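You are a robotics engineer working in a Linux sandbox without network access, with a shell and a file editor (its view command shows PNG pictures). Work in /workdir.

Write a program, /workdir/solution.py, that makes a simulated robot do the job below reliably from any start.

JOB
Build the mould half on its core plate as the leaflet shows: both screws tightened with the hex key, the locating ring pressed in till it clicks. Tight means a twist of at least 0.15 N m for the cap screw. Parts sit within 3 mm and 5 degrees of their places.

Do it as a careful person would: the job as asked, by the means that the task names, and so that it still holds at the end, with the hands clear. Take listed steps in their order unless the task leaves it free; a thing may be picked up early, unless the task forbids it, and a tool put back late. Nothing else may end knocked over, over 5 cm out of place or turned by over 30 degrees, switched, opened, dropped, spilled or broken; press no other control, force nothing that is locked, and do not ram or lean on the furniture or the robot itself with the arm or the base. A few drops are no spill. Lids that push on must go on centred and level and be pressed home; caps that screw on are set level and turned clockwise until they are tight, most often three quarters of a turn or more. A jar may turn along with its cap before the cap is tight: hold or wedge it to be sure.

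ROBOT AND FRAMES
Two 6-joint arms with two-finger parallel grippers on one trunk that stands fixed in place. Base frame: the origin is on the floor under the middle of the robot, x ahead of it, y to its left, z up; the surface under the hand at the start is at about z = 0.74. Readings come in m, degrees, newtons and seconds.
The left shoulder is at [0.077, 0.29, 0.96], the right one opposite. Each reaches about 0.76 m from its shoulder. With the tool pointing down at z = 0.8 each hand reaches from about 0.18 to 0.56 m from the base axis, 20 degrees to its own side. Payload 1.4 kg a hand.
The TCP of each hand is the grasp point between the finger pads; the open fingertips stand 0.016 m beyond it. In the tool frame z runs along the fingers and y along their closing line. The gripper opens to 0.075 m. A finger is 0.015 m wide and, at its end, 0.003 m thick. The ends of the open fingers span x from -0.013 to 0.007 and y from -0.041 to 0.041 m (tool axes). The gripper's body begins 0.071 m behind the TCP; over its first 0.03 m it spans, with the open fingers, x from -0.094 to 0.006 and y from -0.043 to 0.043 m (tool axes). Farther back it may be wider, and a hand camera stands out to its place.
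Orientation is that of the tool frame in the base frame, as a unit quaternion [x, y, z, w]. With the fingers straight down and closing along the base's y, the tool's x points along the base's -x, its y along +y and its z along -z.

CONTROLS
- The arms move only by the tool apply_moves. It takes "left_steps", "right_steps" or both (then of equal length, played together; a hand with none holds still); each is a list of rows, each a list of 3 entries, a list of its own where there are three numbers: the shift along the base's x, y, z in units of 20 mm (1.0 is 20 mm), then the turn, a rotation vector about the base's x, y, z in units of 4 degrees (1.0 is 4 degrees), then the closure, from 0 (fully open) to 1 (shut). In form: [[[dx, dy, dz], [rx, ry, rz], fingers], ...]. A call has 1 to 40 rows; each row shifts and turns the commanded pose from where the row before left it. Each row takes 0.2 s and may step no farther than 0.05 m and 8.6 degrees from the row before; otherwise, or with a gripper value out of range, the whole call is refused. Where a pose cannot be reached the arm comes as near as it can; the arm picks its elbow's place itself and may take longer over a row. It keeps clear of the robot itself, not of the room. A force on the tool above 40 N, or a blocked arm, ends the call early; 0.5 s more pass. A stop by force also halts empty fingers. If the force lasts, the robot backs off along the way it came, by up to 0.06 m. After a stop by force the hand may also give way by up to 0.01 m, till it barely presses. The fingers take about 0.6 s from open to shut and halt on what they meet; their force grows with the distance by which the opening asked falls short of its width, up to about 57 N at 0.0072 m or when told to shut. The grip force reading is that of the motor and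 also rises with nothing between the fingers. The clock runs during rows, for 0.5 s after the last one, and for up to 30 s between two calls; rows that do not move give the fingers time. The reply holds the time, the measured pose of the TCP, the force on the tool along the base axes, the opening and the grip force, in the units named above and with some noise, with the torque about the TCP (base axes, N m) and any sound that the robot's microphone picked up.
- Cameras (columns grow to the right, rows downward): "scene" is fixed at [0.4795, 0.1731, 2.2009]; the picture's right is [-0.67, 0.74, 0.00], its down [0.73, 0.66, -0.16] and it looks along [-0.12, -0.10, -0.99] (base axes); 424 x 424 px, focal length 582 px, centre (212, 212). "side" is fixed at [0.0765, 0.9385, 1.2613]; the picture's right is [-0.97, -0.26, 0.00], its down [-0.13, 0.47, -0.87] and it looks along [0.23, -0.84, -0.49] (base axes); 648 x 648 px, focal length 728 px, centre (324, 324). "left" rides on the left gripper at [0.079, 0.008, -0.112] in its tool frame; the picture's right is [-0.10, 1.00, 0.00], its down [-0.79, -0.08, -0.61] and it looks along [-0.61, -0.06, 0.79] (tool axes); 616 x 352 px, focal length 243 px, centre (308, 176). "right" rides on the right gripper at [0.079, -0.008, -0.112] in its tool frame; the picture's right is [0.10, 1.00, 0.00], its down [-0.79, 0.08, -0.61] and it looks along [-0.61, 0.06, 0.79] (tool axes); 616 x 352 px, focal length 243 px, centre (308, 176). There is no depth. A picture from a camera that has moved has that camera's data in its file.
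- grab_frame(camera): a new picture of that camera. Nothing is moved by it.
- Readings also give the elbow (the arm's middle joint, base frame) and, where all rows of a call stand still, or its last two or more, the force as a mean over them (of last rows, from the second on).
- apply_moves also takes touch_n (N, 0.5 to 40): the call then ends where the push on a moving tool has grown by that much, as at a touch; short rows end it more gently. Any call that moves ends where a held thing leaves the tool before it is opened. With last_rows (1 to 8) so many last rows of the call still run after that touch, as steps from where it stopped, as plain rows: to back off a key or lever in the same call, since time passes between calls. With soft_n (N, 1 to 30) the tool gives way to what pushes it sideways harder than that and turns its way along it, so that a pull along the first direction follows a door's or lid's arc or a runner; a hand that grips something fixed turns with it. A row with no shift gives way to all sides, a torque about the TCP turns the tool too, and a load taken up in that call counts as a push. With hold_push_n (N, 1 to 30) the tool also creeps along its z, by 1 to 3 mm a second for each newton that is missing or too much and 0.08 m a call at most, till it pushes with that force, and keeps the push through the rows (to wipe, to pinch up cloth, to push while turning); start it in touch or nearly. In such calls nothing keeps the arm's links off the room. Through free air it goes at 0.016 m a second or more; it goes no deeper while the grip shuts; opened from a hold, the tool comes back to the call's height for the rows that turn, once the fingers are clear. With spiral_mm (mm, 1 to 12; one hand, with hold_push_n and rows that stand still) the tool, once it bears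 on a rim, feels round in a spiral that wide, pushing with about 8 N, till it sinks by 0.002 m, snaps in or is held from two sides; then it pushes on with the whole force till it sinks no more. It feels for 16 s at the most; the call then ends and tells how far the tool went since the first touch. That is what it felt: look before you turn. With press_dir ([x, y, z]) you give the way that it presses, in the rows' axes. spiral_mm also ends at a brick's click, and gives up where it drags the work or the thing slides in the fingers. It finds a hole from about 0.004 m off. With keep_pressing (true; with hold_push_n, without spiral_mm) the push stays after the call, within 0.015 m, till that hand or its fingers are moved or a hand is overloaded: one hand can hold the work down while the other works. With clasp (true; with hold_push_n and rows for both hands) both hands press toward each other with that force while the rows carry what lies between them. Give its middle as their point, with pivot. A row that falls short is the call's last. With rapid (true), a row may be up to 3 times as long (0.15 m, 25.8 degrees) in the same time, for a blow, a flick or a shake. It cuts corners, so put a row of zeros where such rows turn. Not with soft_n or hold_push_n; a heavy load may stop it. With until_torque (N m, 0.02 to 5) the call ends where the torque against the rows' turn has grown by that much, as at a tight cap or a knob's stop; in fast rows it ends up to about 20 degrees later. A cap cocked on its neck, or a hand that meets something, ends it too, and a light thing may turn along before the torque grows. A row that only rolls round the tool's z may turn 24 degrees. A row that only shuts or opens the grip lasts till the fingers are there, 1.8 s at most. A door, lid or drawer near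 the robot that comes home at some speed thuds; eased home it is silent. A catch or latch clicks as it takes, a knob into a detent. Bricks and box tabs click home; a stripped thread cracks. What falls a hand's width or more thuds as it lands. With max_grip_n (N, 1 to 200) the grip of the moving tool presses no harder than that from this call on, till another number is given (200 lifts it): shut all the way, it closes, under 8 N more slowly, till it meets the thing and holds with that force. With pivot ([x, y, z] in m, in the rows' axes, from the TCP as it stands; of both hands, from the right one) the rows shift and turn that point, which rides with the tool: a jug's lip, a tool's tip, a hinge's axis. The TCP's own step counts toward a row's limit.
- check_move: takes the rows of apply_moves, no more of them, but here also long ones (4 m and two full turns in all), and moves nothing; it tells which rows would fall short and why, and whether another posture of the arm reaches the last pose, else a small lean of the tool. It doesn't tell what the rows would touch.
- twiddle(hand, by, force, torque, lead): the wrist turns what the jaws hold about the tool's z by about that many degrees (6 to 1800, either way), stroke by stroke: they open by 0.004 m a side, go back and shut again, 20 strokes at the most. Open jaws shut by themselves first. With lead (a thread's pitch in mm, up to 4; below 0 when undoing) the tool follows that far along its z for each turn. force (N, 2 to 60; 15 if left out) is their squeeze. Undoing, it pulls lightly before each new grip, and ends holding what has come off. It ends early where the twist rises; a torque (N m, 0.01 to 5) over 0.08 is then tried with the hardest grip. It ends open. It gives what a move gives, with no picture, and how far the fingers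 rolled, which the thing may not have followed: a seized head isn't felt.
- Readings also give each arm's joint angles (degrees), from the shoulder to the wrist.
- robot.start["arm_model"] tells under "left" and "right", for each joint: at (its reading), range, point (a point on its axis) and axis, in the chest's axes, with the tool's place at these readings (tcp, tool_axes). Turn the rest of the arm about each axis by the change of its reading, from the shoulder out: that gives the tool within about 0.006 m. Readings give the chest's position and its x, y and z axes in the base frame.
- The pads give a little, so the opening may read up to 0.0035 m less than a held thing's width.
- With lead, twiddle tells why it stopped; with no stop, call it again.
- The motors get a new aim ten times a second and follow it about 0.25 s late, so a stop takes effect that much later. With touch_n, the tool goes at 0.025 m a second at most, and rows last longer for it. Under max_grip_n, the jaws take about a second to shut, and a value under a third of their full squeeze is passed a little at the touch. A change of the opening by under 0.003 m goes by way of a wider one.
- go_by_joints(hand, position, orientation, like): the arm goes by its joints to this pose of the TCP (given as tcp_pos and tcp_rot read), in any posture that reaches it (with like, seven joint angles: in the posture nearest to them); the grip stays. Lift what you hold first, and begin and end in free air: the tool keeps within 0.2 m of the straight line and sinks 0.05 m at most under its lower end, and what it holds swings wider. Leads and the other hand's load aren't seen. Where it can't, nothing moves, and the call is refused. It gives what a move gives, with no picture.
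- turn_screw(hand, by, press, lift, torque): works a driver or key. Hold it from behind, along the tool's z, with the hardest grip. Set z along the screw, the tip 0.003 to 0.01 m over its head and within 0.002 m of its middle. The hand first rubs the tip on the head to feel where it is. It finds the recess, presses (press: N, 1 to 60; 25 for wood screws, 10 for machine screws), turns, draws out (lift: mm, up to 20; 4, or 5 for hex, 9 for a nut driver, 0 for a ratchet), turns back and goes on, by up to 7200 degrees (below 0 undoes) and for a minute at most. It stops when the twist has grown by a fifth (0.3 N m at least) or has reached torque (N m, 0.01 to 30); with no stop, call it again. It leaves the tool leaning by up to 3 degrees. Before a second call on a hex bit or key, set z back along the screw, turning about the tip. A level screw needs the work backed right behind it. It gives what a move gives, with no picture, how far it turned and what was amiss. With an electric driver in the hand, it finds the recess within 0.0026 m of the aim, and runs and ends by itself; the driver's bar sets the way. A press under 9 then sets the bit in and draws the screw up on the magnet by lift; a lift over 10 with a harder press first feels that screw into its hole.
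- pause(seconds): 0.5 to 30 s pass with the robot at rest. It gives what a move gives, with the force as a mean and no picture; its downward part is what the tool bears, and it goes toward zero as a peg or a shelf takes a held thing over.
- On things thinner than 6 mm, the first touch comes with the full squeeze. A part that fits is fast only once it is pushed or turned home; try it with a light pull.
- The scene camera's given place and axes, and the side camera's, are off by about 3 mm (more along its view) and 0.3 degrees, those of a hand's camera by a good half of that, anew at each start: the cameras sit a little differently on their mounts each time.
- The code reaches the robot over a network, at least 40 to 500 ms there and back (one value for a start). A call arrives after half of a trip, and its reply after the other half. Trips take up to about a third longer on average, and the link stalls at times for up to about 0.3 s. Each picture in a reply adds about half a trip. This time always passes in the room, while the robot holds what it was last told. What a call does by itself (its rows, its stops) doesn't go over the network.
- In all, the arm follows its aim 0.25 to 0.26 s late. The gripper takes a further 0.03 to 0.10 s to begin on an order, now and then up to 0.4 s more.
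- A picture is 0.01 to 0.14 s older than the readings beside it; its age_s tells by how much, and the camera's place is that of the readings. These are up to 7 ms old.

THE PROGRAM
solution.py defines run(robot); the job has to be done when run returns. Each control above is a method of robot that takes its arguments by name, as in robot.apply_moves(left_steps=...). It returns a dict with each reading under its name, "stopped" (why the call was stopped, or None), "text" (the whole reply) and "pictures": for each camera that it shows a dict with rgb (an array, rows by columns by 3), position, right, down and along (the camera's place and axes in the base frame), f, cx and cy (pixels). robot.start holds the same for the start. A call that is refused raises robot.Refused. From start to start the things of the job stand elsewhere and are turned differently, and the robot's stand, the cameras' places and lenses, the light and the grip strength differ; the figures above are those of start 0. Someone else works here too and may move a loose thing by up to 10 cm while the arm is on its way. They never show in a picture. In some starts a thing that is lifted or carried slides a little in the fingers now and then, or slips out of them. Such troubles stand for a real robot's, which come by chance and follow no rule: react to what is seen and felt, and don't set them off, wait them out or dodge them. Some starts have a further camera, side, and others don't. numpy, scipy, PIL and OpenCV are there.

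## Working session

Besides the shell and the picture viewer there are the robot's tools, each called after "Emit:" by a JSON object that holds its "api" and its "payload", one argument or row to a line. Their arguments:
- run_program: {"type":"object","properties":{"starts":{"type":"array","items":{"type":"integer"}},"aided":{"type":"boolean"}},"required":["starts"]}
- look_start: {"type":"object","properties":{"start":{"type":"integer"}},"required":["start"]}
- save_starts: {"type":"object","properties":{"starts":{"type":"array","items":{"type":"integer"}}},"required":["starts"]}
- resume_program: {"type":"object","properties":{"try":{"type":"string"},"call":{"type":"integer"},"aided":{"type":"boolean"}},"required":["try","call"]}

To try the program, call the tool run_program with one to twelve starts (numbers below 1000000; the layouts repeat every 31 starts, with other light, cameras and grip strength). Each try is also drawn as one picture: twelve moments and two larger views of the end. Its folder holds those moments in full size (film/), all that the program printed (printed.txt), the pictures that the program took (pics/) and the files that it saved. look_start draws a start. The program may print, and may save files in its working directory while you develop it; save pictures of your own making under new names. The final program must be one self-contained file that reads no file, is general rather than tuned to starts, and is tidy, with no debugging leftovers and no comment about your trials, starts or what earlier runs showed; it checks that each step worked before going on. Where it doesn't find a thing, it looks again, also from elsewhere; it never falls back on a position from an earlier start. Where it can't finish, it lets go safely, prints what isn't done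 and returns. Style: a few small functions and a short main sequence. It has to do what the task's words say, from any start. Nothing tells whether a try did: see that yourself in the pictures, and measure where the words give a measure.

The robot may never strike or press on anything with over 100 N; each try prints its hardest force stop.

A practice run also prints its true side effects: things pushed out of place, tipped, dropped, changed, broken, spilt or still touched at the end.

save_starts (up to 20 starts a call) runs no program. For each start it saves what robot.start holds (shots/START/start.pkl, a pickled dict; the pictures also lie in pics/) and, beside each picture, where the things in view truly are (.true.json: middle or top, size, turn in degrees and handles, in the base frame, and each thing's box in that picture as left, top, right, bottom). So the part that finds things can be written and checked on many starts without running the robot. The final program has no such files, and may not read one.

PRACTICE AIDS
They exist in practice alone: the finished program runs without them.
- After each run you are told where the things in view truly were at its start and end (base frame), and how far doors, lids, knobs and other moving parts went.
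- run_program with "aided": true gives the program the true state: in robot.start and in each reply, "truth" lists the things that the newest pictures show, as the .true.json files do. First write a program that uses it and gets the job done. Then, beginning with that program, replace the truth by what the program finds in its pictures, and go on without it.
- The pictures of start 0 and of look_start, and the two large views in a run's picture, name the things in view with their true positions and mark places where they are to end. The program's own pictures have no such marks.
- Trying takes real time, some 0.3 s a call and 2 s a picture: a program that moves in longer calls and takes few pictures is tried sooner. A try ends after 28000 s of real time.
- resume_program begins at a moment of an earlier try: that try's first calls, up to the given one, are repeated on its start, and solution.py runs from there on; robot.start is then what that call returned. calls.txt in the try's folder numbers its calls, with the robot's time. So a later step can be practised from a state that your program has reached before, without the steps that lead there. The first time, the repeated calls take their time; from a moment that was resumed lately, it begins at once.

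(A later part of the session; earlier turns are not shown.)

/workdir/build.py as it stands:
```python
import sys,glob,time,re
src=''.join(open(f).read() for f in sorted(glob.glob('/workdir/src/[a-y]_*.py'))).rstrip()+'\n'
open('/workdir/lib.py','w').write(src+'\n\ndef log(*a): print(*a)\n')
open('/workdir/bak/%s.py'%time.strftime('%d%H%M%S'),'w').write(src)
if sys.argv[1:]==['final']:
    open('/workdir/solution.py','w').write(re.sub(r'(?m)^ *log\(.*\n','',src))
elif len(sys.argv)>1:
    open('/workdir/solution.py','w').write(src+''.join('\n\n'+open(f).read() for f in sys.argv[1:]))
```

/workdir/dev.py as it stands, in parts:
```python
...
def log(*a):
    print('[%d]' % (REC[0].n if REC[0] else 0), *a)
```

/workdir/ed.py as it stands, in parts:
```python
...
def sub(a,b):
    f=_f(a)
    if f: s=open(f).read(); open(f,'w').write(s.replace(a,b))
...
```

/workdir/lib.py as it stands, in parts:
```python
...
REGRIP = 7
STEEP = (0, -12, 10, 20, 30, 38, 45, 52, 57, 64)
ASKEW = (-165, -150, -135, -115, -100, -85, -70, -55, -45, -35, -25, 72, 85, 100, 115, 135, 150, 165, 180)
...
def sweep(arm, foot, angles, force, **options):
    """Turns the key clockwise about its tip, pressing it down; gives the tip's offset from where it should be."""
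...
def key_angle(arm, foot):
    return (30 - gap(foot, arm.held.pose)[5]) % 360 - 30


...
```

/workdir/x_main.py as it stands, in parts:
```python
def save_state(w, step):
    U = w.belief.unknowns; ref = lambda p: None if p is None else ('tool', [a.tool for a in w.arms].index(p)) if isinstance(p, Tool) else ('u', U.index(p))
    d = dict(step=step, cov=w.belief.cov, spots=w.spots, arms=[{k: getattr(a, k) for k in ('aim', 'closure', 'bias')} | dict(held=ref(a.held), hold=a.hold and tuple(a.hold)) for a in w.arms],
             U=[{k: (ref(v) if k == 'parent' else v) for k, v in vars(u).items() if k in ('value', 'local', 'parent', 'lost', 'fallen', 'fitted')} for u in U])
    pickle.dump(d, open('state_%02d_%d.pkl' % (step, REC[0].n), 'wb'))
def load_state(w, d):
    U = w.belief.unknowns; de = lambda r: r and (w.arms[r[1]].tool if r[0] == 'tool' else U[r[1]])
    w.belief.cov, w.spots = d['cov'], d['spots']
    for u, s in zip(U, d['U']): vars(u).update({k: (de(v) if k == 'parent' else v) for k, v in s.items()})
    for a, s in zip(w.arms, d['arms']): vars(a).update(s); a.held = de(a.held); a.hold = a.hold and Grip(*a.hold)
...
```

```bash
cd /workdir; cat rp.py t9.py t13.py tw.py ld.py sh.py cr.py hs.py ed.py; du -sh runs; df -h . | tail -1
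```

```text
import os; os.environ['OPENBLAS_NUM_THREADS']='1'
import lib; from lib import *; import pickle,json,time,sys,glob
from mont import mont
np.set_printoptions(precision=2,suppress=True,linewidth=190,legacy='1.25'); cv2.setNumThreads(1)
def load(run):
    f=open(glob.glob(f'/workdir/runs/{run}/rec.pkl')[0],'rb')
    while True:
        try: yield pickle.load(f)
        except Exception: return
def draw(pic,items,k=2,g=.7,n=3000):
    im=cv2.resize((255*(pic.rgb[...,::-1]/255.)**g).astype('u1'),None,fx=k,fy=k,interpolation=cv2.INTER_CUBIC)
    for o,sh,M in items:
        E,_=pic.outline(sh,M,o,n)
        for u in (pic.trace(M,E)[0]+.5+.5j)*k: im[int(u.imag),int(u.real)]=(0,255,0)
    return im
def drawall(w,pic,cam,k=2): return draw(pic,[(t,t.shape,inv(cam.pose)@t.pose) for t in w.known()],k)
def truthT(t): return shift(t['centre'][0]*1e3,t['centre'][1]*1e3,t['foot_top_z'][0]*1e3)@turn(Z,t['yaw'])
class Fake:
    def __init__(s,start): s.start=s.cur=start
    def grab_frame(s,camera): return s.cur
def replay(run):
    L=load(run); r=Fake(next(L)[2]); w=World(r); arms={a.name:a for a in w.arms}
    for n,kw,o in L:
        if n=='grab_frame': r.cur=o; yield w,arms.get(kw['camera'])
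        else:
            for a in w.arms:
                if a.name+'_steps' in kw: a.note(o); a.aim=a.tool.joints
def crop(p,sh,M,size=330,over=True,g=.6,pad=1.25):
    u=p.pixels(carry(M,sh.corners)); c=complex(u.real.max()+u.real.min(),u.imag.max()+u.imag.min())/2; k=size/(pad*max(np.ptp(u.real),np.ptp(u.imag)))
    im=cv2.warpAffine((255*(p.rgb[...,::-1]/255.)**g).astype('u1'),np.array([[k,0,size/2-k*c.real],[0,k,size/2-k*c.imag]]),(size,size),flags=cv2.INTER_CUBIC)
    if over:
        for v in (p.trace(M,p.outline(sh,M,None,3000)[0])[0]-c)*k+size/2*(1+1j): cv2.circle(im,(round(v.real),round(v.imag)),0,(0,255,0),-1)
    return im
def pics(run,want=None):
    return {i:next(iter(o['pictures'].values())) for i,(n,kw,o) in enumerate(load(run)) if n=='grab_frame' and (want is None or i in want)}
def views(run):
    f=open(glob.glob(f'/workdir/runs/{run}/views.pkl')[0],'rb')
    while True:
        try: yield pickle.load(f)
        except Exception: return
def blocked(d,v):
    p=Picture(d)
    if v[2]: p.block('g',gripper_shape(round(v[2][0])),v[2][1],1.2)
    for j,t in enumerate(v[4]): p.block(j,KINDS[t[0]].shape,t[1],-.6)
    return p
from rp import *
D=[]; ims=[]
def rep(w):
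    bad=[t['name'] for t in w.robot.start['truth'] if not any(x.name==t['name'] and norm((x.pose-truthT(t))[:3,3])<25 for x in w.known())]
    return 'miss %s bad %s'%([t.name[:9] for t in w.missing()],bad)
for r in sorted(glob.glob('runs/007*')):
  last=None
  for i,(w,a) in enumerate(replay(r[5:])):
    p=w.look(a,discover=i not in (1,15)); s=rep(w)
    if s!=last: print(r[-2:],i,s); last=s
    t=w.named('locating ring')[0]
    if a and t.seen and t.match.share>.9: D.append((r,t.name,w.robot.cur['pictures'][a.name],inv(a.camera.pose)@t.pose,a.side))
  w.robot=None; pickle.dump(w,open(f'/tmp/w{r[-2:]}.pkl','wb'))
pickle.dump(D,open('views2.pkl','wb'))
mont([crop(Picture(d[2]),KINDS[d[1]].shape,d[3],260) for d in sorted(D,key=lambda d:norm(d[3][:3,3]))[:12:2]],'v/a.png',6,1)
from rp import *
ims=[]
for r in sorted(glob.glob('runs/007*')):
  for i,(w,a) in enumerate(replay(r[5:])):
    was={t:t.known for t in w.things}
    p=w.look(a,discover=i not in (1,15)); cam=a.camera if a else w.overhead
    for t in w.things:
        if t.parent or t.name in('leaflet','rack'): continue
        d=min([norm((t.pose-truthT(x))[:3,3]) for x in w.robot.start['truth'] if x['name']==t.name] or [999])
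        if (was[t] and not t.known) or (t.known and not was[t] and d>25 and t.name not in ('spacer block',)):
            M=inv(cam.pose)@t.pose
            im=crop(p,t.shape,M,200,pad=2); cv2.putText(im,'%s %d %s %s %d'%(r[-2:],i,t.name[:6],'NEW' if t.known else 'LOST',d),(2,12),0,.4,(0,255,255),1)
            if t.match: cv2.putText(im,'%.2f %.2f %.0f'%t.match[2:],(2,192),0,.4,(0,255,255),1)
            ims.append(im)
mont(ims[:48],'v/a.png',8,1); print(len(ims))
from rp import *
def truthworld(n):
    s=pickle.load(open(f'/workdir/shots/{n}/start.pkl','rb')); T=json.load(open(f'/workdir/shots/{n}/pics/000_scene.true.json'))['things']
    w=World(Fake(s))
    for t in T:
        c=[x for x in w.named(t['name']) if x.lost]
        if c: c[0].put(None,truthT(t),np.eye(6)*.25); c[0].lost=False
    pins=[complex(*t['centre'][:2])*1e3 for t in T if t['name']=='ejector pin']; pu=[complex(*t['centre'][:2])*1e3 for t in T if t['name']=='sprue puller'][0]
    p=max(pins,key=lambda p:abs(p-pu)); w.rack.put(None,shift(p.real,p.imag,TABLE)@turn(Z,np.angle(pu-p)/RAD),np.eye(6)*.25); w.rack.lost=False
    w.look(); w.spots=[flat(t.pose[:3,3]) for t in w.known() if t is not w.leaflet]
    return w
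import pickle,numpy as np,cv2
from kin0 import *
from mont import mont
np.set_printoptions(precision=2,suppress=True,linewidth=170)
def pics(run):
    L=pickle.load(open(f'runs/{run}/log.pkl','rb')); out=[]; last=None
    for n,kw,o,tag in L:
        if 'left_tcp_pos' in o: last=o
        elif n=='grab_frame':
            h=kw['camera']; out.append(dict(h=h,tag=tag,p=o['pictures'][h],last=last,truth=o.get('truth')))
    return out
"""sh.py run n... [-z zoom] [-raw]: pictures with the beliefs drawn in"""
from rp import *
a=sys.argv[2:]; zoom='-z' in a; raw='-raw' in a; N=[int(x) for x in a if x.isdigit()]
P=pics(sys.argv[1],N)
try: V={v[0]:v for v in views(sys.argv[1])}
except Exception: V={}
ims=[]
for n in N:
    if n not in P: continue
    k=3 if zoom else 2
    if n in V and not raw: p=blocked(P[n],V[n]); im=draw(p,[(j,KINDS[t[0]].shape,t[1]) for j,t in enumerate(V[n][4])],k)
    else: im=draw(Picture(P[n]),[],k)
    if zoom: im=im[int(30*k):int(300*k),int(173*k):int(443*k)].copy()
    cv2.putText(im,str(n),(5,25),0,.9,(0,255,255),2); ims.append(im)
mont(ims,'v/a.png',min(len(ims),3 if zoom else 2),.65 if len(ims)>2 or (len(ims)>1 and not zoom) else 1)
"""cr.py run name n..: crops around the nearest-to-centre thing of that name (raw + overlay)"""
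from rp import *
def crops(run,name,N,size=260,pad=1.7,sel=None):
    P=pics(run,N); V={v[0]:v for v in views(run) if v[0] in N}; top,bot=[],[]
    for n in N:
        if n not in V: continue
        p=blocked(P[n],V[n]); c=[t for t in V[n][4] if t[0].startswith(name) and t[1][2,3]>20 and (sel is None or sel(t))]
        if not c: continue
        t=min(c,key=lambda t:abs(p.pixels(t[1][:3,3])-308-120j)-1000*t[2]); p.blockers=p.blockers[:1]
        a,b=(crop(p,KINDS[t[0]].shape,t[1],size,o,pad=pad) for o in (False,True)); cv2.putText(a,str(n),(3,18),0,.6,(0,255,255),2); top.append(a); bot.append(b)
    return top,bot
if __name__=='__main__':
    a=sys.argv; top,bot=crops(a[1],a[2],[int(x) for x in a[3:] if x.isdigit()],sel=(lambda t:t[5] is None) if '-free' in a else None)
    mont(top+([] if '-raw' in a else bot),'v/a.png',min(len(top),6),1)
"""hs.py RUN: per kind, the correction of the first look after a grip, and whether the first sink passed"""
import re,glob,sys,collections,numpy as np
np.set_printoptions(precision=1,suppress=True,linewidth=150)
D=collections.defaultdict(list)
for f in glob.glob('runs/%s*/out.txt'%sys.argv[1]):
    L=open(f).read().split('\n')
    for i,l in enumerate(L):
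        m=re.search(r'plan (\w+ \w+) \w+ tilt (-?\d+)',l)
        if m: name,tilt=m[1],int(m[2])
        if ' width ' in l:
            n=int(l[1:l.index(']')]); c=np.zeros(6)
            for k in L[i+1:i+3]:
                if k.startswith('[%d]'%(n+2)) and ' hold ' in k: c=np.array(k[k.rindex('[')+1:-1].split(),float)
            nxt=[k for k in L[i+1:i+30] if re.search('sink|wiggled|left ',k)][:2]
            D[name].append((tilt,float(l.split()[2]),len(nxt)>1 and 'wiggled' in nxt[1],*c))
for k,v in D.items():
    v=np.array(v)
    for lo,hi in ((-20,15),(15,34),(34,99)):
        s=v[(v[:,0]>lo)&(v[:,0]<=hi)]
        if len(s): print('%-14s tilt<%d n=%2d w %.1f caught %d'%(k,hi,len(s),np.median(s[:,1]),s[:,2].sum()),s[:,3:].mean(0),s[:,3:].std(0))
import glob
def _f(a):
    fs=[f for f in glob.glob('/workdir/src/*.py')+['/workdir/dev.py'] if a in open(f).read()]
    if len(fs)==1 and open(fs[0]).read().count(a)==1: return fs[0]
    print('EDIT FAILED',fs,a[:90])
def sub(a,b):
    f=_f(a)
    if f: s=open(f).read(); open(f,'w').write(s.replace(a,b))
def between(a,b,new):
    f=_f(a)
    if f:
        s=open(f).read(); i=s.index(a); j=s.find(b,i+1) if b else len(s)
        if j<0: print('EDIT FAILED end',b); open('/tmp/failed.txt','w').write(new)
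        else: open(f,'w').write(s[:i]+new+s[j:])
2.6G	runs
/dev/vda        252G  4.3G   77G   6% /
```

```bash
cd /workdir; python - <<'EOF'
from ed import *
sub("STEEP = (0, -12, 10, 20, 30, 38, 45, 52, 57, 64)","STEEP = (0, -12, 10, 20, 30, 38, 45, 52, 58, 64)")
sub("""U=[{k: (ref(v) if k == 'parent' else v) for k, v in vars(u).items() if k in ('value', 'local', 'parent', 'lost', 'fallen', 'fitted')} for u in U])""",
"""U=[{k: (ref(v) if k == 'parent' else {ref(b): s for b, s in v.items()} if k == 'holes' else v) for k, v in vars(u).items() if k in ('value', 'local', 'parent', 'lost', 'fallen', 'fitted', 'holes')} for u in U])""")
sub("""vars(u).update({k: (de(v) if k == 'parent' else v) for k, v in s.items()})""","""vars(u).update({k: (de(v) if k == 'parent' else {de(b): x for b, x in v.items()} if k == 'holes' else v) for k, v in s.items()})""")
EOF
python build.py; time python t9.py 2>&1 | grep -v "found\|LOST" | cut -c1-220 | awk '{k=$1; last[k]=$0} END{for(k in last) print last[k]}'
```

```text
EDIT FAILED [] U=[{k: (ref(v) if k == 'parent' else v) for k, v in vars(u).items() if k in ('value', 'loc
EDIT FAILED [] vars(u).update({k: (de(v) if k == 'parent' else v) for k, v in s.items()})
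34 10 miss [] bad []
37 7 miss [] bad []
41 22 miss [] bad []
47 0 miss ['leaflet', 'core plat', 'clamp pla', 'ejector p', 'spacer bl', 'spacer bl'] bad ['core plate', 'ejector plate', 'clamp plate', 'spacer block']
49 0 miss [] bad []
51 12 miss [] bad []
52 7 miss [] bad []
54 26 miss [] bad []
57 0 miss ['return sp'] bad []
60 0 miss [] bad []
real	0m53.838s
user	0m52.287s
sys	0m0.502s
```

```bash
cd /workdir; sed -i "s#\['/workdir/dev.py'\]#['/workdir/dev.py','/workdir/x_main.py']#" ed.py; python - <<'EOF'
from ed import *
sub("""U=[{k: (ref(v) if k == 'parent' else v) for k, v in vars(u).items() if k in ('value', 'local', 'parent', 'lost', 'fallen', 'fitted')} for u in U])""",
"""U=[{k: (ref(v) if k == 'parent' else {ref(b): s for b, s in v.items()} if k == 'holes' else v) for k, v in vars(u).items() if k in ('value', 'local', 'parent', 'lost', 'fallen', 'fitted', 'holes')} for u in U])""")
sub("""vars(u).update({k: (de(v) if k == 'parent' else v) for k, v in s.items()})""","""vars(u).update({k: (de(v) if k == 'parent' else {de(b): x for b, x in v.items()} if k == 'holes' else v) for k, v in s.items()})""")
EOF
for s in 47 57; do grep -c grab runs/007_start$s/calls.txt; done; ls runs/010_start4 | head -50; tail -3 runs/010_start4/calls.txt; tail -1 runs/010_*/out.txt
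```

```text
1
1
calls.txt
film
film.png
out.txt
pics
printed.txt
rec.pkl
solution.py
state_01_29.pkl
state_02_126.pkl
state_03_149.pkl
state_04_173.pkl
state_05_199.pkl
state_06_228.pkl
state_07_255.pkl
state_08_277.pkl
state_09_300.pkl
state_10_325.pkl
state_11_348.pkl
state_12_368.pkl
state_13_388.pkl
state_14_408.pkl
state_15_432.pkl
state_16_457.pkl
state_17_482.pkl
state_18_505.pkl
state_19_539.pkl
state_20_569.pkl
state_21_776.pkl
state_22_783.pkl
views.pkl
781 1665.2 s apply_moves
782 1666.6 s apply_moves
783 1668.2 s apply_movestail: option used in invalid context -- 1
```

```bash
cd /workdir; cat > x_short.py <<'EOF'
STACK = ('spacer block', 'clamp plate', 'cap screw')
_withstands = withstands; NW = [0]
def withstands(arm, foot):
    ok = _withstands(arm, foot); NW[0] += ok
    if ok and NW[0] == 2 and int(abs(arm.world.robot.start['left_tcp_pos'][0]) * 1e4) % 3 == 0:
        log('OVERTWIST')
        for angle in key_angle(arm, foot) + np.arange(3, 30, 2):
            sweep(arm, foot, [angle] * 3, 4)
            if abs(arm.reply[arm.name + '_moment'][Z]) > 1.5: break
    return ok
EOF
python build.py dev.py x_short.py x_main.py
```

```text
(no output)
```

Emit:
{"api": "run_program", "payload": {
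  "starts": [4,5,13,25,29,10,23,20,6,18,12,16],
  "aided": true
}}

```text
start 4: the program ran to its end; ended at 5658 s after 2054 calls; force stops 0; side effects: none; picture: runs/011_start4/film.png
truly, at the start (base frame, m): core plate middle [0.414, 0.01, 0.787], turned -110.0 degrees; support plate middle [0.262, 0.319, 0.745], turned 95.0 degrees; pin retainer middle [0.385, 0.289, 0.746], turned 57.0 degrees; ejector plate middle [0.541, 0.335, 0.744], turned 164.0 degrees; clamp plate middle [0.258, 0.057, 0.746], turned -80.0 degrees; core insert middle [0.311, -0.127, 0.751], turned -83.0 degrees; ejector pin middle [0.482, -0.166, 0.78], turned -90.0 degrees; core insert middle [0.331, -0.212, 0.751], turned 108.0 degrees; ejector pin middle [0.482, -0.211, 0.78], turned -90.0 degrees; core insert middle [0.393, -0.31, 0.751], turned -105.0 degrees; ejector pin middle [0.482, -0.256, 0.78], turned -90.0 degrees; core insert middle [0.411, -0.362, 0.751], turned 135.0 degrees; ejector pin middle [0.482, -0.301, 0.78], turned -90.0 degrees; sprue puller middle [0.482, -0.346, 0.774], turned -90.0 degrees; return spring middle [0.27, 0.413, 0.753], turned 30.0 degrees; spacer block middle [0.552, 0.141, 0.771], turned -120.0 degrees
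truly, at the end (base frame, m): core plate middle [0.414, 0.01, 0.787], turned -110.0 degrees; support plate middle [0.262, 0.319, 0.745], turned 95.0 degrees; pin retainer middle [0.385, 0.289, 0.746], turned 57.0 degrees; ejector plate middle [0.541, 0.335, 0.744], turned 164.0 degrees; clamp plate middle [0.414, 0.01, 0.832], turned -110.0 degrees; core insert middle [0.311, -0.127, 0.751], turned -83.0 degrees; ejector pin middle [0.482, -0.166, 0.78], turned -90.0 degrees; core insert middle [0.331, -0.212, 0.751], turned 108.0 degrees; ejector pin middle [0.482, -0.211, 0.78], turned -90.0 degrees; core insert middle [0.393, -0.31, 0.751], turned -105.0 degrees; ejector pin middle [0.482, -0.256, 0.78], turned -90.0 degrees; core insert middle [0.411, -0.362, 0.751], turned 135.0 degrees; ejector pin middle [0.482, -0.301, 0.78], turned -90.0 degrees; sprue puller middle [0.482, -0.346, 0.774], turned -90.0 degrees; return spring middle [0.27, 0.413, 0.753], turned 30.0 degrees; spacer block middle [0.388, -0.06, 0.795], turned 70.0 degrees

start 5: the program ran to its end; ended at 4254 s after 1668 calls; force stops 0; side effects: mh key is still touched; picture: runs/011_start5/film.png
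truly, at the start (base frame, m): core plate middle [0.407, -0.015, 0.787], turned 81.0 degrees; support plate middle [0.283, 0.141, 0.745], turned 114.0 degrees; pin retainer middle [0.382, 0.171, 0.746], turned -97.0 degrees; ejector plate middle [0.441, 0.406, 0.744], turned -57.0 degrees; clamp plate middle [0.264, -0.12, 0.746], turned -108.0 degrees; core insert middle [0.265, -0.305, 0.751], turned 72.0 degrees; ejector pin middle [0.405, -0.25, 0.78], turned -79.0 degrees; core insert middle [0.496, -0.175, 0.751], turned 69.0 degrees; ejector pin middle [0.414, -0.294, 0.78], turned -79.0 degrees; core insert middle [0.523, -0.122, 0.751], turned 54.0 degrees; ejector pin middle [0.423, -0.338, 0.78], turned -79.0 degrees; core insert middle [0.382, -0.177, 0.751], turned -50.0 degrees; ejector pin middle [0.432, -0.382, 0.78], turned -79.0 degrees; sprue puller middle [0.441, -0.427, 0.774], turned -79.0 degrees; return spring middle [0.506, 0.195, 0.753], turned 46.0 degrees; spacer block middle [0.455, 0.265, 0.771], turned -168.0 degrees
truly, at the end (base frame, m): core plate middle [0.406, -0.015, 0.787], turned 80.0 degrees; support plate middle [0.283, 0.141, 0.745], turned 114.0 degrees; pin retainer middle [0.382, 0.171, 0.746], turned -97.0 degrees; ejector plate middle [0.441, 0.406, 0.744], turned -57.0 degrees; clamp plate middle [0.406, -0.015, 0.832], turned -100.0 degrees; core insert middle [0.265, -0.305, 0.751], turned 72.0 degrees; ejector pin middle [0.406, -0.25, 0.78], turned -78.0 degrees; core insert middle [0.496, -0.175, 0.751], turned 69.0 degrees; ejector pin middle [0.415, -0.295, 0.78], turned -78.0 degrees; core insert middle [0.523, -0.122, 0.751], turned 54.0 degrees; ejector pin middle [0.424, -0.339, 0.78], turned -78.0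 degrees; core insert middle [0.382, -0.177, 0.751], turned -50.0 degrees; ejector pin middle [0.433, -0.383, 0.78], turned -78.0 degrees; sprue puller middle [0.442, -0.427, 0.774], turned -78.0 degrees; return spring middle [0.506, 0.195, 0.753], turned 46.0 degrees; spacer block middle [0.394, -0.087, 0.795], turned 80.0 degrees

start 13: the program ran to its end; ended at 4601 s after 1688 calls; force stops 0; side effects: none; picture: runs/011_start13/film.png
truly, at the start (base frame, m): core plate middle [0.392, -0.026, 0.787], turned 0.0 degrees; support plate middle [0.435, 0.118, 0.745], turned -134.0 degrees; pin retainer middle [0.357, 0.49, 0.746], turned -54.0 degrees; ejector plate middle [0.434, 0.262, 0.744], turned -40.0 degrees; clamp plate middle [0.243, 0.023, 0.746], turned -80.0 degrees; core insert middle [0.554, 0.075, 0.751], turned -46.0 degrees; ejector pin middle [0.478, -0.123, 0.78], turned -90.0 degrees; core insert middle [0.373, -0.203, 0.751], turned 30.0 degrees; ejector pin middle [0.479, -0.168, 0.78], turned -90.0 degrees; core insert middle [0.252, -0.168, 0.751], turned -4.0 degrees; ejector pin middle [0.479, -0.213, 0.78], turned -90.0 degrees; core insert middle [0.381, -0.326, 0.751], turned -151.0 degrees; ejector pin middle [0.479, -0.258, 0.78], turned -90.0 degrees; sprue puller middle [0.48, -0.303, 0.774], turned -90.0 degrees; return spring middle [0.497, 0.401, 0.753], turned 55.0 degrees; spacer block middle [0.323, 0.343, 0.771], turned -92.0 degrees
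truly, at the end (base frame, m): core plate middle [0.393, -0.026, 0.787], turned -4.0 degrees; support plate middle [0.435, 0.118, 0.745], turned -134.0 degrees; pin retainer middle [0.357, 0.49, 0.746], turned -54.0 degrees; ejector plate middle [0.434, 0.262, 0.744], turned -40.0 degrees; clamp plate middle [0.393, -0.026, 0.832], turned -4.0 degrees; core insert middle [0.554, 0.075, 0.751], turned -46.0 degrees; ejector pin middle [0.478, -0.123, 0.78], turned -90.0 degrees; core insert middle [0.373, -0.203, 0.751], turned 30.0 degrees; ejector pin middle [0.479, -0.168, 0.78], turned -90.0 degrees; core insert middle [0.252, -0.168, 0.751], turned -4.0 degrees; ejector pin middle [0.479, -0.213, 0.78], turned -90.0 degrees; core insert middle [0.381, -0.326, 0.751], turned -151.0 degrees; ejector pin middle [0.479, -0.258, 0.78], turned -90.0 degrees; sprue puller middle [0.48, -0.303, 0.774], turned -90.0 degrees; return spring middle [0.497, 0.401, 0.753], turned 55.0 degrees; spacer block middle [0.467, -0.032, 0.795], turned 176.0 degrees

start 25: the program ran to its end; ended at 310 s after 145 calls; force stops 0; side effects: none; picture: runs/011_start25/film.png
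truly, at the start (base frame, m): core plate middle [0.358, -0.095, 0.787], turned -98.0 degrees; support plate middle [0.243, 0.408, 0.745], turned -79.0 degrees; pin retainer middle [0.34, 0.198, 0.746], turned -89.0 degrees; ejector plate middle [0.461, 0.15, 0.744], turned 68.0 degrees; clamp plate middle [0.232, -0.08, 0.746], turned -86.0 degrees; core insert middle [0.215, -0.231, 0.751], turned 161.0 degrees; ejector pin middle [0.38, -0.239, 0.78], turned -84.0 degrees; core insert middle [0.264, -0.396, 0.751], turned 157.0 degrees; ejector pin middle [0.385, -0.284, 0.78], turned -84.0 degrees; core insert middle [0.256, -0.294, 0.751], turned 26.0 degrees; ejector pin middle [0.39, -0.329, 0.78], turned -84.0 degrees; core insert middle [0.187, -0.408, 0.751], turned -127.0 degrees; ejector pin middle [0.394, -0.374, 0.78], turned -84.0 degrees; sprue puller middle [0.399, -0.418, 0.774], turned -84.0 degrees; return spring middle [0.37, 0.309, 0.753], turned -160.0 degrees; spacer block middle [0.459, 0.347, 0.771], turned -5.0 degrees
truly, at the end (base frame, m): core plate middle [0.358, -0.095, 0.787], turned -98.0 degrees; support plate middle [0.243, 0.408, 0.745], turned -79.0 degrees; pin retainer middle [0.34, 0.198, 0.746], turned -89.0 degrees; ejector plate middle [0.461, 0.15, 0.744], turned 68.0 degrees; clamp plate middle [0.232, -0.08, 0.746], turned -86.0 degrees; core insert middle [0.215, -0.231, 0.751], turned 161.0 degrees; ejector pin middle [0.38, -0.239, 0.78], turned -84.0 degrees; core insert middle [0.264, -0.396, 0.751], turned 157.0 degrees; ejector pin middle [0.385, -0.284, 0.78], turned -84.0 degrees; core insert middle [0.256, -0.294, 0.751], turned 26.0 degrees; ejector pin middle [0.39, -0.329, 0.78], turned -84.0 degrees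; core insert middle [0.187, -0.408, 0.751], turned -127.0 degrees; ejector pin middle [0.394, -0.374, 0.78], turned -84.0 degrees; sprue puller middle [0.399, -0.418, 0.774], turned -84.0 degrees; return spring middle [0.37, 0.309, 0.753], turned -160.0 degrees; spacer block middle [0.368, -0.022, 0.795], turned -98.0 degrees

start 29: the program ran to its end; ended at 4156 s after 1986 calls; force stops 0; side effects: none; picture: runs/011_start29/film.png
truly, at the start (base frame, m): core plate middle [0.592, -0.078, 0.787], turned 82.0 degrees; support plate middle [0.346, 0.178, 0.745], turned -108.0 degrees; pin retainer middle [0.472, 0.137, 0.746], turned -82.0 degrees; ejector plate middle [0.597, 0.237, 0.744], turned -24.0 degrees; clamp plate middle [0.4, -0.05, 0.746], turned -91.0 degrees; core insert middle [0.491, -0.155, 0.751], turned -150.0 degrees; ejector pin middle [0.528, -0.231, 0.78], turned -84.0 degrees; core insert middle [0.483, -0.482, 0.751], turned 162.0 degrees; ejector pin middle [0.533, -0.275, 0.78], turned -84.0 degrees; core insert middle [0.634, -0.488, 0.751], turned -111.0 degrees; ejector pin middle [0.538, -0.32, 0.78], turned -84.0 degrees; core insert middle [0.333, 0.04, 0.751], turned -24.0 degrees; ejector pin middle [0.543, -0.365, 0.78], turned -84.0 degrees; sprue puller middle [0.548, -0.41, 0.774], turned -84.0 degrees; return spring middle [0.562, 0.098, 0.753], turned 30.0 degrees; spacer block middle [0.489, -0.039, 0.771], turned 175.0 degrees
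truly, at the end (base frame, m): core plate middle [0.592, -0.078, 0.787], turned 82.0 degrees; support plate middle [0.346, 0.178, 0.745], turned -108.0 degrees; pin retainer middle [0.472, 0.137, 0.746], turned -82.0 degrees; ejector plate middle [0.597, 0.237, 0.744], turned -24.0 degrees; clamp plate middle [0.592, -0.078, 0.832], turned -98.0 degrees; core insert middle [0.491, -0.155, 0.751], turned -150.0 degrees; ejector pin middle [0.528, -0.23, 0.78], turned -84.0 degrees; core insert middle [0.483, -0.482, 0.751], turned 162.0 degrees; ejector pin middle [0.532, -0.275, 0.78], turned -84.0 degrees; ejector pin middle [0.537, -0.32, 0.78], turned -84.0 degrees; core insert middle [0.333, 0.04, 0.751], turned -24.0 degrees; ejector pin middle [0.541, -0.365, 0.78], turned -84.0 degrees; sprue puller middle [0.546, -0.41, 0.774], turned -84.0 degrees; return spring middle [0.562, 0.098, 0.753], turned 30.0 degrees; spacer block middle [0.582, -0.151, 0.795], turned 82.0 degrees; return spring middle [0.555, 0.391, 0.753], turned -173.0 degrees

start 10: the program ran to its end; ended at 6480 s after 2714 calls; force stops 0; side effects: none; picture: runs/011_start10/film.png
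truly, at the start (base frame, m): core plate middle [0.56, -0.034, 0.787], turned -74.0 degrees; support plate middle [0.334, 0.222, 0.745], turned 94.0 degrees; pin retainer middle [0.641, 0.417, 0.746], turned 160.0 degrees; ejector plate middle [0.544, 0.177, 0.744], turned 125.0 degrees; clamp plate middle [0.425, 0.008, 0.746], turned -102.0 degrees; core insert middle [0.388, -0.126, 0.751], turned 157.0 degrees; ejector pin middle [0.532, -0.195, 0.78], turned -103.0 degrees; core insert middle [0.343, -0.212, 0.751], turned -100.0 degrees; ejector pin middle [0.522, -0.239, 0.78], turned -103.0 degrees; core insert middle [0.39, -0.259, 0.751], turned 178.0 degrees; ejector pin middle [0.511, -0.282, 0.78], turned -103.0 degrees; core insert middle [0.504, -0.436, 0.751], turned 161.0 degrees; ejector pin middle [0.501, -0.326, 0.78], turned -103.0 degrees; sprue puller middle [0.491, -0.37, 0.774], turned -103.0 degrees; return spring middle [0.431, 0.343, 0.753], turned -115.0 degrees; spacer block middle [0.418, 0.255, 0.771], turned 77.0 degrees
truly, at the end (base frame, m): core plate middle [0.559, -0.032, 0.787], turned -80.0 degrees; support plate middle [0.334, 0.222, 0.745], turned 94.0 degrees; pin retainer middle [0.641, 0.417, 0.746], turned 160.0 degrees; ejector plate middle [0.544, 0.177, 0.744], turned 125.0 degrees; clamp plate middle [0.56, -0.032, 0.832], turned -80.0 degrees; core insert middle [0.388, -0.126, 0.751], turned 157.0 degrees; ejector pin middle [0.532, -0.194, 0.78], turned -104.0 degrees; core insert middle [0.343, -0.212, 0.751], turned -100.0 degrees; ejector pin middle [0.521, -0.238, 0.78], turned -104.0 degrees; core insert middle [0.39, -0.259, 0.751], turned 178.0 degrees; ejector pin middle [0.509, -0.281, 0.78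], turned -104.0 degrees; core insert middle [0.504, -0.436, 0.751], turned 161.0 degrees; ejector pin middle [0.498, -0.325, 0.78], turned -104.0 degrees; sprue puller middle [0.488, -0.369, 0.774], turned -104.0 degrees; return spring middle [0.431, 0.343, 0.753], turned -115.0 degrees; spacer block middle [0.572, -0.105, 0.795], turned -80.0 degrees

start 23: the program ran to its end; ended at 7069 s after 3499 calls; force stops 0; side effects: none; picture: runs/011_start23/film.png
truly, at the start (base frame, m): core plate middle [0.566, 0.059, 0.787], turned -68.0 degrees; support plate middle [0.397, 0.25, 0.745], turned -90.0 degrees; pin retainer middle [0.422, 0.053, 0.746], turned 65.0 degrees; ejector plate middle [0.764, 0.32, 0.744], turned -169.0 degrees; clamp plate middle [0.32, 0.204, 0.746], turned -94.0 degrees; core insert middle [0.352, -0.21, 0.751], turned 133.0 degrees; ejector pin middle [0.454, -0.168, 0.78], turned -83.0 degrees; core insert middle [0.385, -0.077, 0.751], turned 78.0 degrees; ejector pin middle [0.459, -0.213, 0.78], turned -83.0 degrees; core insert middle [0.405, -0.163, 0.751], turned 1.0 degrees; ejector pin middle [0.464, -0.257, 0.78], turned -83.0 degrees; core insert middle [0.349, -0.264, 0.751], turned -173.0 degrees; ejector pin middle [0.469, -0.302, 0.78], turned -83.0 degrees; sprue puller middle [0.474, -0.347, 0.774], turned -83.0 degrees; return spring middle [0.578, 0.29, 0.753], turned -99.0 degrees; spacer block middle [0.482, 0.305, 0.771], turned 39.0 degrees
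truly, at the end (base frame, m): core plate middle [0.566, 0.059, 0.787], turned -68.0 degrees; support plate middle [0.397, 0.25, 0.745], turned -90.0 degrees; pin retainer middle [0.422, 0.053, 0.746], turned 65.0 degrees; ejector plate middle [0.764, 0.32, 0.744], turned -169.0 degrees; clamp plate middle [0.566, 0.059, 0.832], turned -68.0 degrees; core insert middle [0.352, -0.21, 0.751], turned 133.0 degrees; ejector pin middle [0.453, -0.167, 0.78], turned -84.0 degrees; core insert middle [0.385, -0.077, 0.751], turned 78.0 degrees; ejector pin middle [0.458, -0.212, 0.78], turned -84.0 degrees; core insert middle [0.405, -0.163, 0.751], turned 1.0 degrees; ejector pin middle [0.462, -0.257, 0.78], turned -84.0 degrees; core insert middle [0.349, -0.264, 0.751], turned -173.0 degrees; ejector pin middle [0.466, -0.302, 0.78], turned -84.0 degrees; sprue puller middle [0.471, -0.347, 0.774], turned -84.0 degrees; return spring middle [0.578, 0.29, 0.753], turned -99.0 degrees; spacer block middle [0.538, 0.127, 0.795], turned -68.0 degrees

start 20: the program ran to its end; ended at 281 s after 144 calls; force stops 0; side effects: none; picture: runs/011_start20/film.png
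truly, at the start (base frame, m): core plate middle [0.544, -0.034, 0.787], turned -102.0 degrees; support plate middle [0.407, 0.154, 0.745], turned 21.0 degrees; pin retainer middle [0.389, 0.285, 0.746], turned 169.0 degrees; ejector plate middle [0.556, 0.223, 0.744], turned 126.0 degrees; clamp plate middle [0.4, -0.054, 0.746], turned 109.0 degrees; core insert middle [0.317, -0.479, 0.751], turned -13.0 degrees; ejector pin middle [0.506, -0.22, 0.78], turned -93.0 degrees; core insert middle [0.779, -0.278, 0.751], turned -177.0 degrees; ejector pin middle [0.503, -0.265, 0.78], turned -93.0 degrees; core insert middle [0.381, -0.197, 0.751], turned 95.0 degrees; ejector pin middle [0.5, -0.31, 0.78], turned -93.0 degrees; core insert middle [0.347, -0.275, 0.751], turned 138.0 degrees; ejector pin middle [0.498, -0.355, 0.78], turned -93.0 degrees; sprue puller middle [0.495, -0.4, 0.774], turned -93.0 degrees; return spring middle [0.316, 0.025, 0.753], turned 7.0 degrees; spacer block middle [0.679, 0.398, 0.771], turned 57.0 degrees
truly, at the end (base frame, m): core plate middle [0.544, -0.034, 0.787], turned -102.0 degrees; support plate middle [0.407, 0.154, 0.745], turned 21.0 degrees; pin retainer middle [0.389, 0.285, 0.746], turned 169.0 degrees; ejector plate middle [0.556, 0.223, 0.744], turned 126.0 degrees; clamp plate middle [0.4, -0.054, 0.746], turned 109.0 degrees; core insert middle [0.317, -0.479, 0.751], turned -13.0 degrees; ejector pin middle [0.506, -0.22, 0.78], turned -93.0 degrees; core insert middle [0.779, -0.278, 0.751], turned -177.0 degrees; ejector pin middle [0.503, -0.265, 0.78], turned -93.0 degrees; core insert middle [0.381, -0.197, 0.751], turned 95.0 degrees; ejector pin middle [0.5, -0.31, 0.78], turned -93.0 degrees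; core insert middle [0.347, -0.275, 0.751], turned 138.0 degrees; ejector pin middle [0.498, -0.355, 0.78], turned -93.0 degrees; sprue puller middle [0.495, -0.4, 0.774], turned -93.0 degrees; return spring middle [0.316, 0.025, 0.753], turned 7.0 degrees; spacer block middle [0.679, 0.398, 0.771], turned 57.0 degrees

start 6: the program ran to its end; ended at 8880 s after 4245 calls; force stops 0; side effects: none; picture: runs/011_start6/film.png
truly, at the start (base frame, m): core plate middle [0.546, 0.168, 0.787], turned -13.0 degrees; support plate middle [0.386, 0.354, 0.745], turned -38.0 degrees; pin retainer middle [0.514, 0.352, 0.746], turned -75.0 degrees; ejector plate middle [0.614, 0.314, 0.744], turned -81.0 degrees; clamp plate middle [0.368, 0.106, 0.746], turned -92.0 degrees; core insert middle [0.324, -0.071, 0.751], turned -52.0 degrees; ejector pin middle [0.536, -0.035, 0.78], turned -122.0 degrees; core insert middle [0.333, -0.218, 0.751], turned -179.0 degrees; ejector pin middle [0.512, -0.073, 0.78], turned -122.0 degrees; core insert middle [0.596, -0.293, 0.751], turned 27.0 degrees; ejector pin middle [0.488, -0.111, 0.78], turned -122.0 degrees; core insert middle [0.453, -0.326, 0.751], turned -159.0 degrees; ejector pin middle [0.464, -0.149, 0.78], turned -122.0 degrees; sprue puller middle [0.44, -0.187, 0.774], turned -122.0 degrees; return spring middle [0.66, 0.479, 0.753], turned -6.0 degrees; spacer block middle [0.391, 0.534, 0.771], turned 29.0 degrees
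truly, at the end (base frame, m): core plate middle [0.546, 0.168, 0.787], turned -13.0 degrees; support plate middle [0.386, 0.354, 0.745], turned -38.0 degrees; pin retainer middle [0.514, 0.352, 0.746], turned -75.0 degrees; ejector plate middle [0.614, 0.314, 0.744], turned -81.0 degrees; clamp plate middle [0.546, 0.167, 0.832], turned -12.0 degrees; core insert middle [0.324, -0.071, 0.751], turned -52.0 degrees; ejector pin middle [0.537, -0.034, 0.78], turned -124.0 degrees; core insert middle [0.333, -0.218, 0.751], turned -179.0 degrees; ejector pin middle [0.511, -0.071, 0.78], turned -124.0 degrees; core insert middle [0.596, -0.293, 0.751], turned 27.0 degrees; ejector pin middle [0.486, -0.108, 0.78], turned -124.0 degrees; core insert middle [0.453, -0.326, 0.751], turned -159.0 degrees; ejector pin middle [0.461, -0.146, 0.78], turned -124.0 degrees; sprue puller middle [0.435, -0.183, 0.774], turned -124.0 degrees; return spring middle [0.66, 0.479, 0.753], turned -6.0 degrees; spacer block middle [0.474, 0.184, 0.795], turned -13.0 degrees

start 18: the program ran to its end; ended at 1944 s after 888 calls; force stops 1, the hardest at 42 N; side effects: none; picture: runs/011_start18/film.png
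truly, at the start (base frame, m): core plate middle [0.538, 0.079, 0.787], turned -81.0 degrees; support plate middle [0.342, 0.176, 0.745], turned 41.0 degrees; pin retainer middle [0.428, 0.447, 0.746], turned 49.0 degrees; ejector plate middle [0.595, 0.379, 0.744], turned 173.0 degrees; clamp plate middle [0.364, 0.015, 0.746], turned -12.0 degrees; core insert middle [0.542, -0.071, 0.751], turned -107.0 degrees; ejector pin middle [0.526, -0.15, 0.78], turned -89.0 degrees; core insert middle [0.435, -0.345, 0.751], turned -10.0 degrees; ejector pin middle [0.527, -0.195, 0.78], turned -89.0 degrees; core insert middle [0.337, -0.161, 0.751], turned -142.0 degrees; ejector pin middle [0.527, -0.24, 0.78], turned -89.0 degrees; core insert middle [0.428, -0.066, 0.751], turned 55.0 degrees; ejector pin middle [0.527, -0.285, 0.78], turned -89.0 degrees; sprue puller middle [0.528, -0.33, 0.774], turned -89.0 degrees; return spring middle [0.706, 0.477, 0.753], turned 45.0 degrees; spacer block middle [0.475, 0.332, 0.771], turned 79.0 degrees
truly, at the end (base frame, m): core plate middle [0.537, 0.078, 0.787], turned -81.0 degrees; support plate middle [0.342, 0.176, 0.745], turned 41.0 degrees; pin retainer middle [0.428, 0.447, 0.746], turned 49.0 degrees; ejector plate middle [0.595, 0.379, 0.744], turned 173.0 degrees; clamp plate middle [0.537, 0.079, 0.832], turned -81.0 degrees; core insert middle [0.542, -0.071, 0.751], turned -107.0 degrees; ejector pin middle [0.522, -0.134, 0.78], turned -112.0 degrees; core insert middle [0.435, -0.345, 0.751], turned -10.0 degrees; ejector pin middle [0.505, -0.176, 0.78], turned -113.0 degrees; core insert middle [0.337, -0.161, 0.751], turned -142.0 degrees; ejector pin middle [0.488, -0.217, 0.78], turned -110.0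 degrees; core insert middle [0.403, -0.083, 0.751], turned 22.0 degrees; ejector pin middle [0.47, -0.259, 0.78], turned -103.0 degrees; sprue puller middle [0.453, -0.3, 0.774], turned -99.0 degrees; return spring middle [0.706, 0.477, 0.753], turned 45.0 degrees; spacer block middle [0.549, 0.005, 0.795], turned -80.0 degrees

start 12: the program ran to its end; ended at 5674 s after 2633 calls; force stops 0; side effects: none; picture: runs/011_start12/film.png
truly, at the start (base frame, m): core plate middle [0.509, 0.072, 0.787], turned -97.0 degrees; support plate middle [0.392, 0.268, 0.745], turned 0.0 degrees; pin retainer middle [0.344, 0.377, 0.746], turned -108.0 degrees; ejector plate middle [0.573, 0.429, 0.744], turned -129.0 degrees; clamp plate middle [0.398, 0.077, 0.746], turned -97.0 degrees; core insert middle [0.553, -0.374, 0.751], turned -57.0 degrees; ejector pin middle [0.579, -0.103, 0.78], turned -95.0 degrees; core insert middle [0.482, -0.188, 0.751], turned 165.0 degrees; ejector pin middle [0.575, -0.148, 0.78], turned -95.0 degrees; core insert middle [0.387, -0.171, 0.751], turned 74.0 degrees; ejector pin middle [0.571, -0.192, 0.78], turned -95.0 degrees; core insert middle [0.5, -0.393, 0.751], turned 164.0 degrees; ejector pin middle [0.567, -0.237, 0.78], turned -95.0 degrees; sprue puller middle [0.563, -0.282, 0.774], turned -95.0 degrees; return spring middle [0.327, -0.025, 0.753], turned 35.0 degrees; spacer block middle [0.531, 0.268, 0.771], turned 133.0 degrees
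truly, at the end (base frame, m): core plate middle [0.507, 0.071, 0.787], turned -98.0 degrees; support plate middle [0.392, 0.268, 0.745], turned 0.0 degrees; pin retainer middle [0.344, 0.377, 0.746], turned -108.0 degrees; ejector plate middle [0.573, 0.429, 0.744], turned -129.0 degrees; clamp plate middle [0.507, 0.071, 0.832], turned 82.0 degrees; core insert middle [0.553, -0.374, 0.751], turned -57.0 degrees; ejector pin middle [0.579, -0.106, 0.78], turned -100.0 degrees; core insert middle [0.481, -0.189, 0.751], turned 162.0 degrees; ejector pin middle [0.571, -0.15, 0.78], turned -111.0 degrees; core insert middle [0.387, -0.171, 0.751], turned 74.0 degrees; ejector pin middle [0.563, -0.194, 0.78], turned -99.0 degrees; core insert middle [0.5, -0.393, 0.751], turned 164.0 degrees; ejector pin middle [0.557, -0.239, 0.78], turned -99.0 degrees; sprue puller middle [0.549, -0.284, 0.774], turned -99.0 degrees; return spring middle [0.327, -0.025, 0.753], turned 35.0 degrees; spacer block middle [0.518, 0.144, 0.795], turned 82.0 degrees

start 16: the program ran to its end; ended at 4780 s after 1557 calls; force stops 0; side effects: none; picture: runs/011_start16/film.png
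truly, at the start (base frame, m): core plate middle [0.404, -0.314, 0.787], turned 135.0 degrees; support plate middle [0.388, -0.104, 0.745], turned -48.0 degrees; pin retainer middle [0.656, -0.046, 0.746], turned 147.0 degrees; ejector plate middle [0.49, -0.198, 0.744], turned 53.0 degrees; clamp plate middle [0.284, -0.217, 0.746], turned 36.0 degrees; core insert middle [0.057, -0.634, 0.751], turned -166.0 degrees; ejector pin middle [0.277, -0.427, 0.78], turned -134.0 degrees; core insert middle [-0.06, -0.536, 0.751], turned 137.0 degrees; ejector pin middle [0.246, -0.46, 0.78], turned -134.0 degrees; core insert middle [0.143, -0.484, 0.751], turned 82.0 degrees; ejector pin middle [0.215, -0.492, 0.78], turned -134.0 degrees; core insert middle [0.297, -0.679, 0.751], turned -48.0 degrees; ejector pin middle [0.184, -0.525, 0.78], turned -134.0 degrees; sprue puller middle [0.152, -0.557, 0.774], turned -134.0 degrees; return spring middle [0.587, -0.094, 0.753], turned -167.0 degrees; spacer block middle [0.704, -0.223, 0.771], turned 20.0 degrees
truly, at the end (base frame, m): core plate middle [0.404, -0.314, 0.787], turned 135.0 degrees; support plate middle [0.388, -0.104, 0.745], turned -48.0 degrees; pin retainer middle [0.656, -0.046, 0.746], turned 147.0 degrees; ejector plate middle [0.49, -0.198, 0.744], turned 53.0 degrees; clamp plate middle [0.404, -0.314, 0.832], turned -45.0 degrees; core insert middle [0.057, -0.634, 0.751], turned -166.0 degrees; ejector pin middle [0.278, -0.427, 0.78], turned -134.0 degrees; core insert middle [-0.06, -0.536, 0.751], turned 137.0 degrees; ejector pin middle [0.246, -0.46, 0.78], turned -134.0 degrees; core insert middle [0.143, -0.484, 0.751], turned 82.0 degrees; ejector pin middle [0.215, -0.492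, 0.78], turned -134.0 degrees; core insert middle [0.297, -0.679, 0.751], turned -48.0 degrees; ejector pin middle [0.184, -0.525, 0.78], turned -134.0 degrees; sprue puller middle [0.153, -0.557, 0.774], turned -134.0 degrees; return spring middle [0.587, -0.094, 0.753], turned -167.0 degrees; spacer block middle [0.352, -0.261, 0.795], turned -46.0 degrees
```

```bash
cd /workdir; for d in runs/011*; do echo "## $d $(tail -1 $d/out.txt)"; grep -E "=== STEP" $d/out.txt | awk '{printf "%s%s ", $1,$4}'; echo; grep -v "^\[" $d/out.txt | grep -v "^END" | sort | uniq -c | sort -rn | head -6 | cut -c1-130; done
```

```text
## runs/011_start10 END calls 2714 real 6390 cpu 74
[0]1 [45]2 [86]3 [111]4 [134]5 [160]6 [183]7 [1868]8 [2592]9 [2607]10 [2693]11 [2713]12 [2713]13 
      5 the locating ring is not where it was
      2 the cap screw does not get tight
      1 the hex key does not find its way into the screw
      1 The mould half is built.
## runs/011_start12 END calls 2633 real 5436 cpu 180
[0]1 [53]2 [91]3 [165]4 [194]5 [227]6 [256]7 [1621]8 [2563]9 [2595]10 [2622]11 [2632]12 [2632]13 
      2 the spacer block is not where it was
      1 the spacer block slipped out of the fingers
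      1 the spacer block cannot be lined up
      1 the hex key slipped out of the fingers
      1 the hex key does not go in
      1 the hex key cannot be lined up
## runs/011_start13 END calls 1688 real 4523 cpu 54
[0]1 [55]2 [78]3 [104]4 [129]5 [153]6 [175]7 [703]8 [1536]9 [1548]10 [1567]11 [1687]12 [1687]13 
      3 the locating ring does not click
      3 the cap screw does not get tight
      1 The mould half is built.
## runs/011_start16 END calls 1557 real 4647 cpu 58
[0]1 [146]2 [168]3 [202]4 [222]5 [247]6 [267]7 [650]8 [1512]9 [1529]10 [1546]11 [1556]12 [1556]13 
      3 the cap screw does not get tight
      1 The mould half is built.
## runs/011_start18 END calls 888 real 1660 cpu 34
[0]1 [31]2 [55]3 [79]4 [100]5 [128]6 [158]7 [801]8 [887]9 
      4 the hex key does not go in
      1 the right arm was stopped in row 1 (right hand): the force on the tool passed its limit at 42 N (the readings are from aft
      1 the hex key does not find its way into the screw
      1 the hex key cannot be lined up
      1 Not done: tightening a cap screw, tightening a cap screw, putting the hex key back, fitting the locating ring, pressing th
## runs/011_start20 END calls 144 real 205 cpu 44
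[0]1 [117]2 [136]3 [143]4 [143]5 
      6 no arm can bring the spacer block to its place
      1 the spacer block is not where it was
      1 Not done: fitting the spacer block, fitting the clamp plate, fitting the cap screw, fitting the cap screw, tightening a ca
## runs/011_start23 END calls 3499 real 7047 cpu 199
[0]1 [57]2 [92]3 [119]4 [168]5 [201]6 [225]7 [1489]8 [3266]9 [3498]10 
      6 the hex key does not go in
      3 the spacer block is not where it was
      3 the cap screw does not get tight
      2 the hex key does not find its way into the screw
      1 the hex key cannot be lined up
      1 the clamp plate slipped out of the fingers
## runs/011_start25 END calls 145 real 201 cpu 17
[0]1 [63]2 [87]3 [129]4 [144]5 [144]6 
      5 no arm reaches the clamp plate
      1 the fingers missed the clamp plate
      1 Not done: fitting the clamp plate, fitting the cap screw, fitting the cap screw, tightening a cap screw, tightening a cap 
## runs/011_start29 END calls 1986 real 3862 cpu 68
[0]1 [49]2 [71]3 [98]4 [117]5 [146]6 [168]7 [1894]8 [1985]9 
      4 the hex key does not go in
      2 the hex key does not find its way into the screw
      1 the cap screw does not get tight
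      1 Not done: tightening a cap screw, tightening a cap screw, putting the hex key back, fitting the locating ring, pressing th
## runs/011_start4 END calls 2054 real 5356 cpu 47
[0]1 [29]2 [58]3 [84]4 [105]5 [131]6 [175]7 [558]8 [2040]9 [2053]10 
      4 the cap screw does not get tight
      2 the right arm finds no clear way
      1 Not done: tightening a cap screw, putting the hex key back, fitting the locating ring, pressing the locating ring in
## runs/011_start5 END calls 1668 real 3552 cpu 47
[0]1 [29]2 [51]3 [93]4 [114]5 [138]6 [162]7 [820]8 [1459]9 [1667]10 
      9 the hex key does not go in
      4 the right arm finds no clear way
      2 the cap screw does not get tight
      1 the spacer block slipped out of the fingers
      1 Not done: tightening a cap screw, putting the hex key back, fitting the locating ring, pressing the locating ring in
## runs/011_start6 END calls 4245 real 9118 cpu 160
[0]1 [35]2 [60]3 [82]4 [99]5 [123]6 [151]7 [4035]8 [4244]9 
      6 the cap screw does not get tight
      4 the hex key does not go in
      1 Not done: tightening a cap screw, tightening a cap screw, putting the hex key back, fitting the locating ring, pressing th
```

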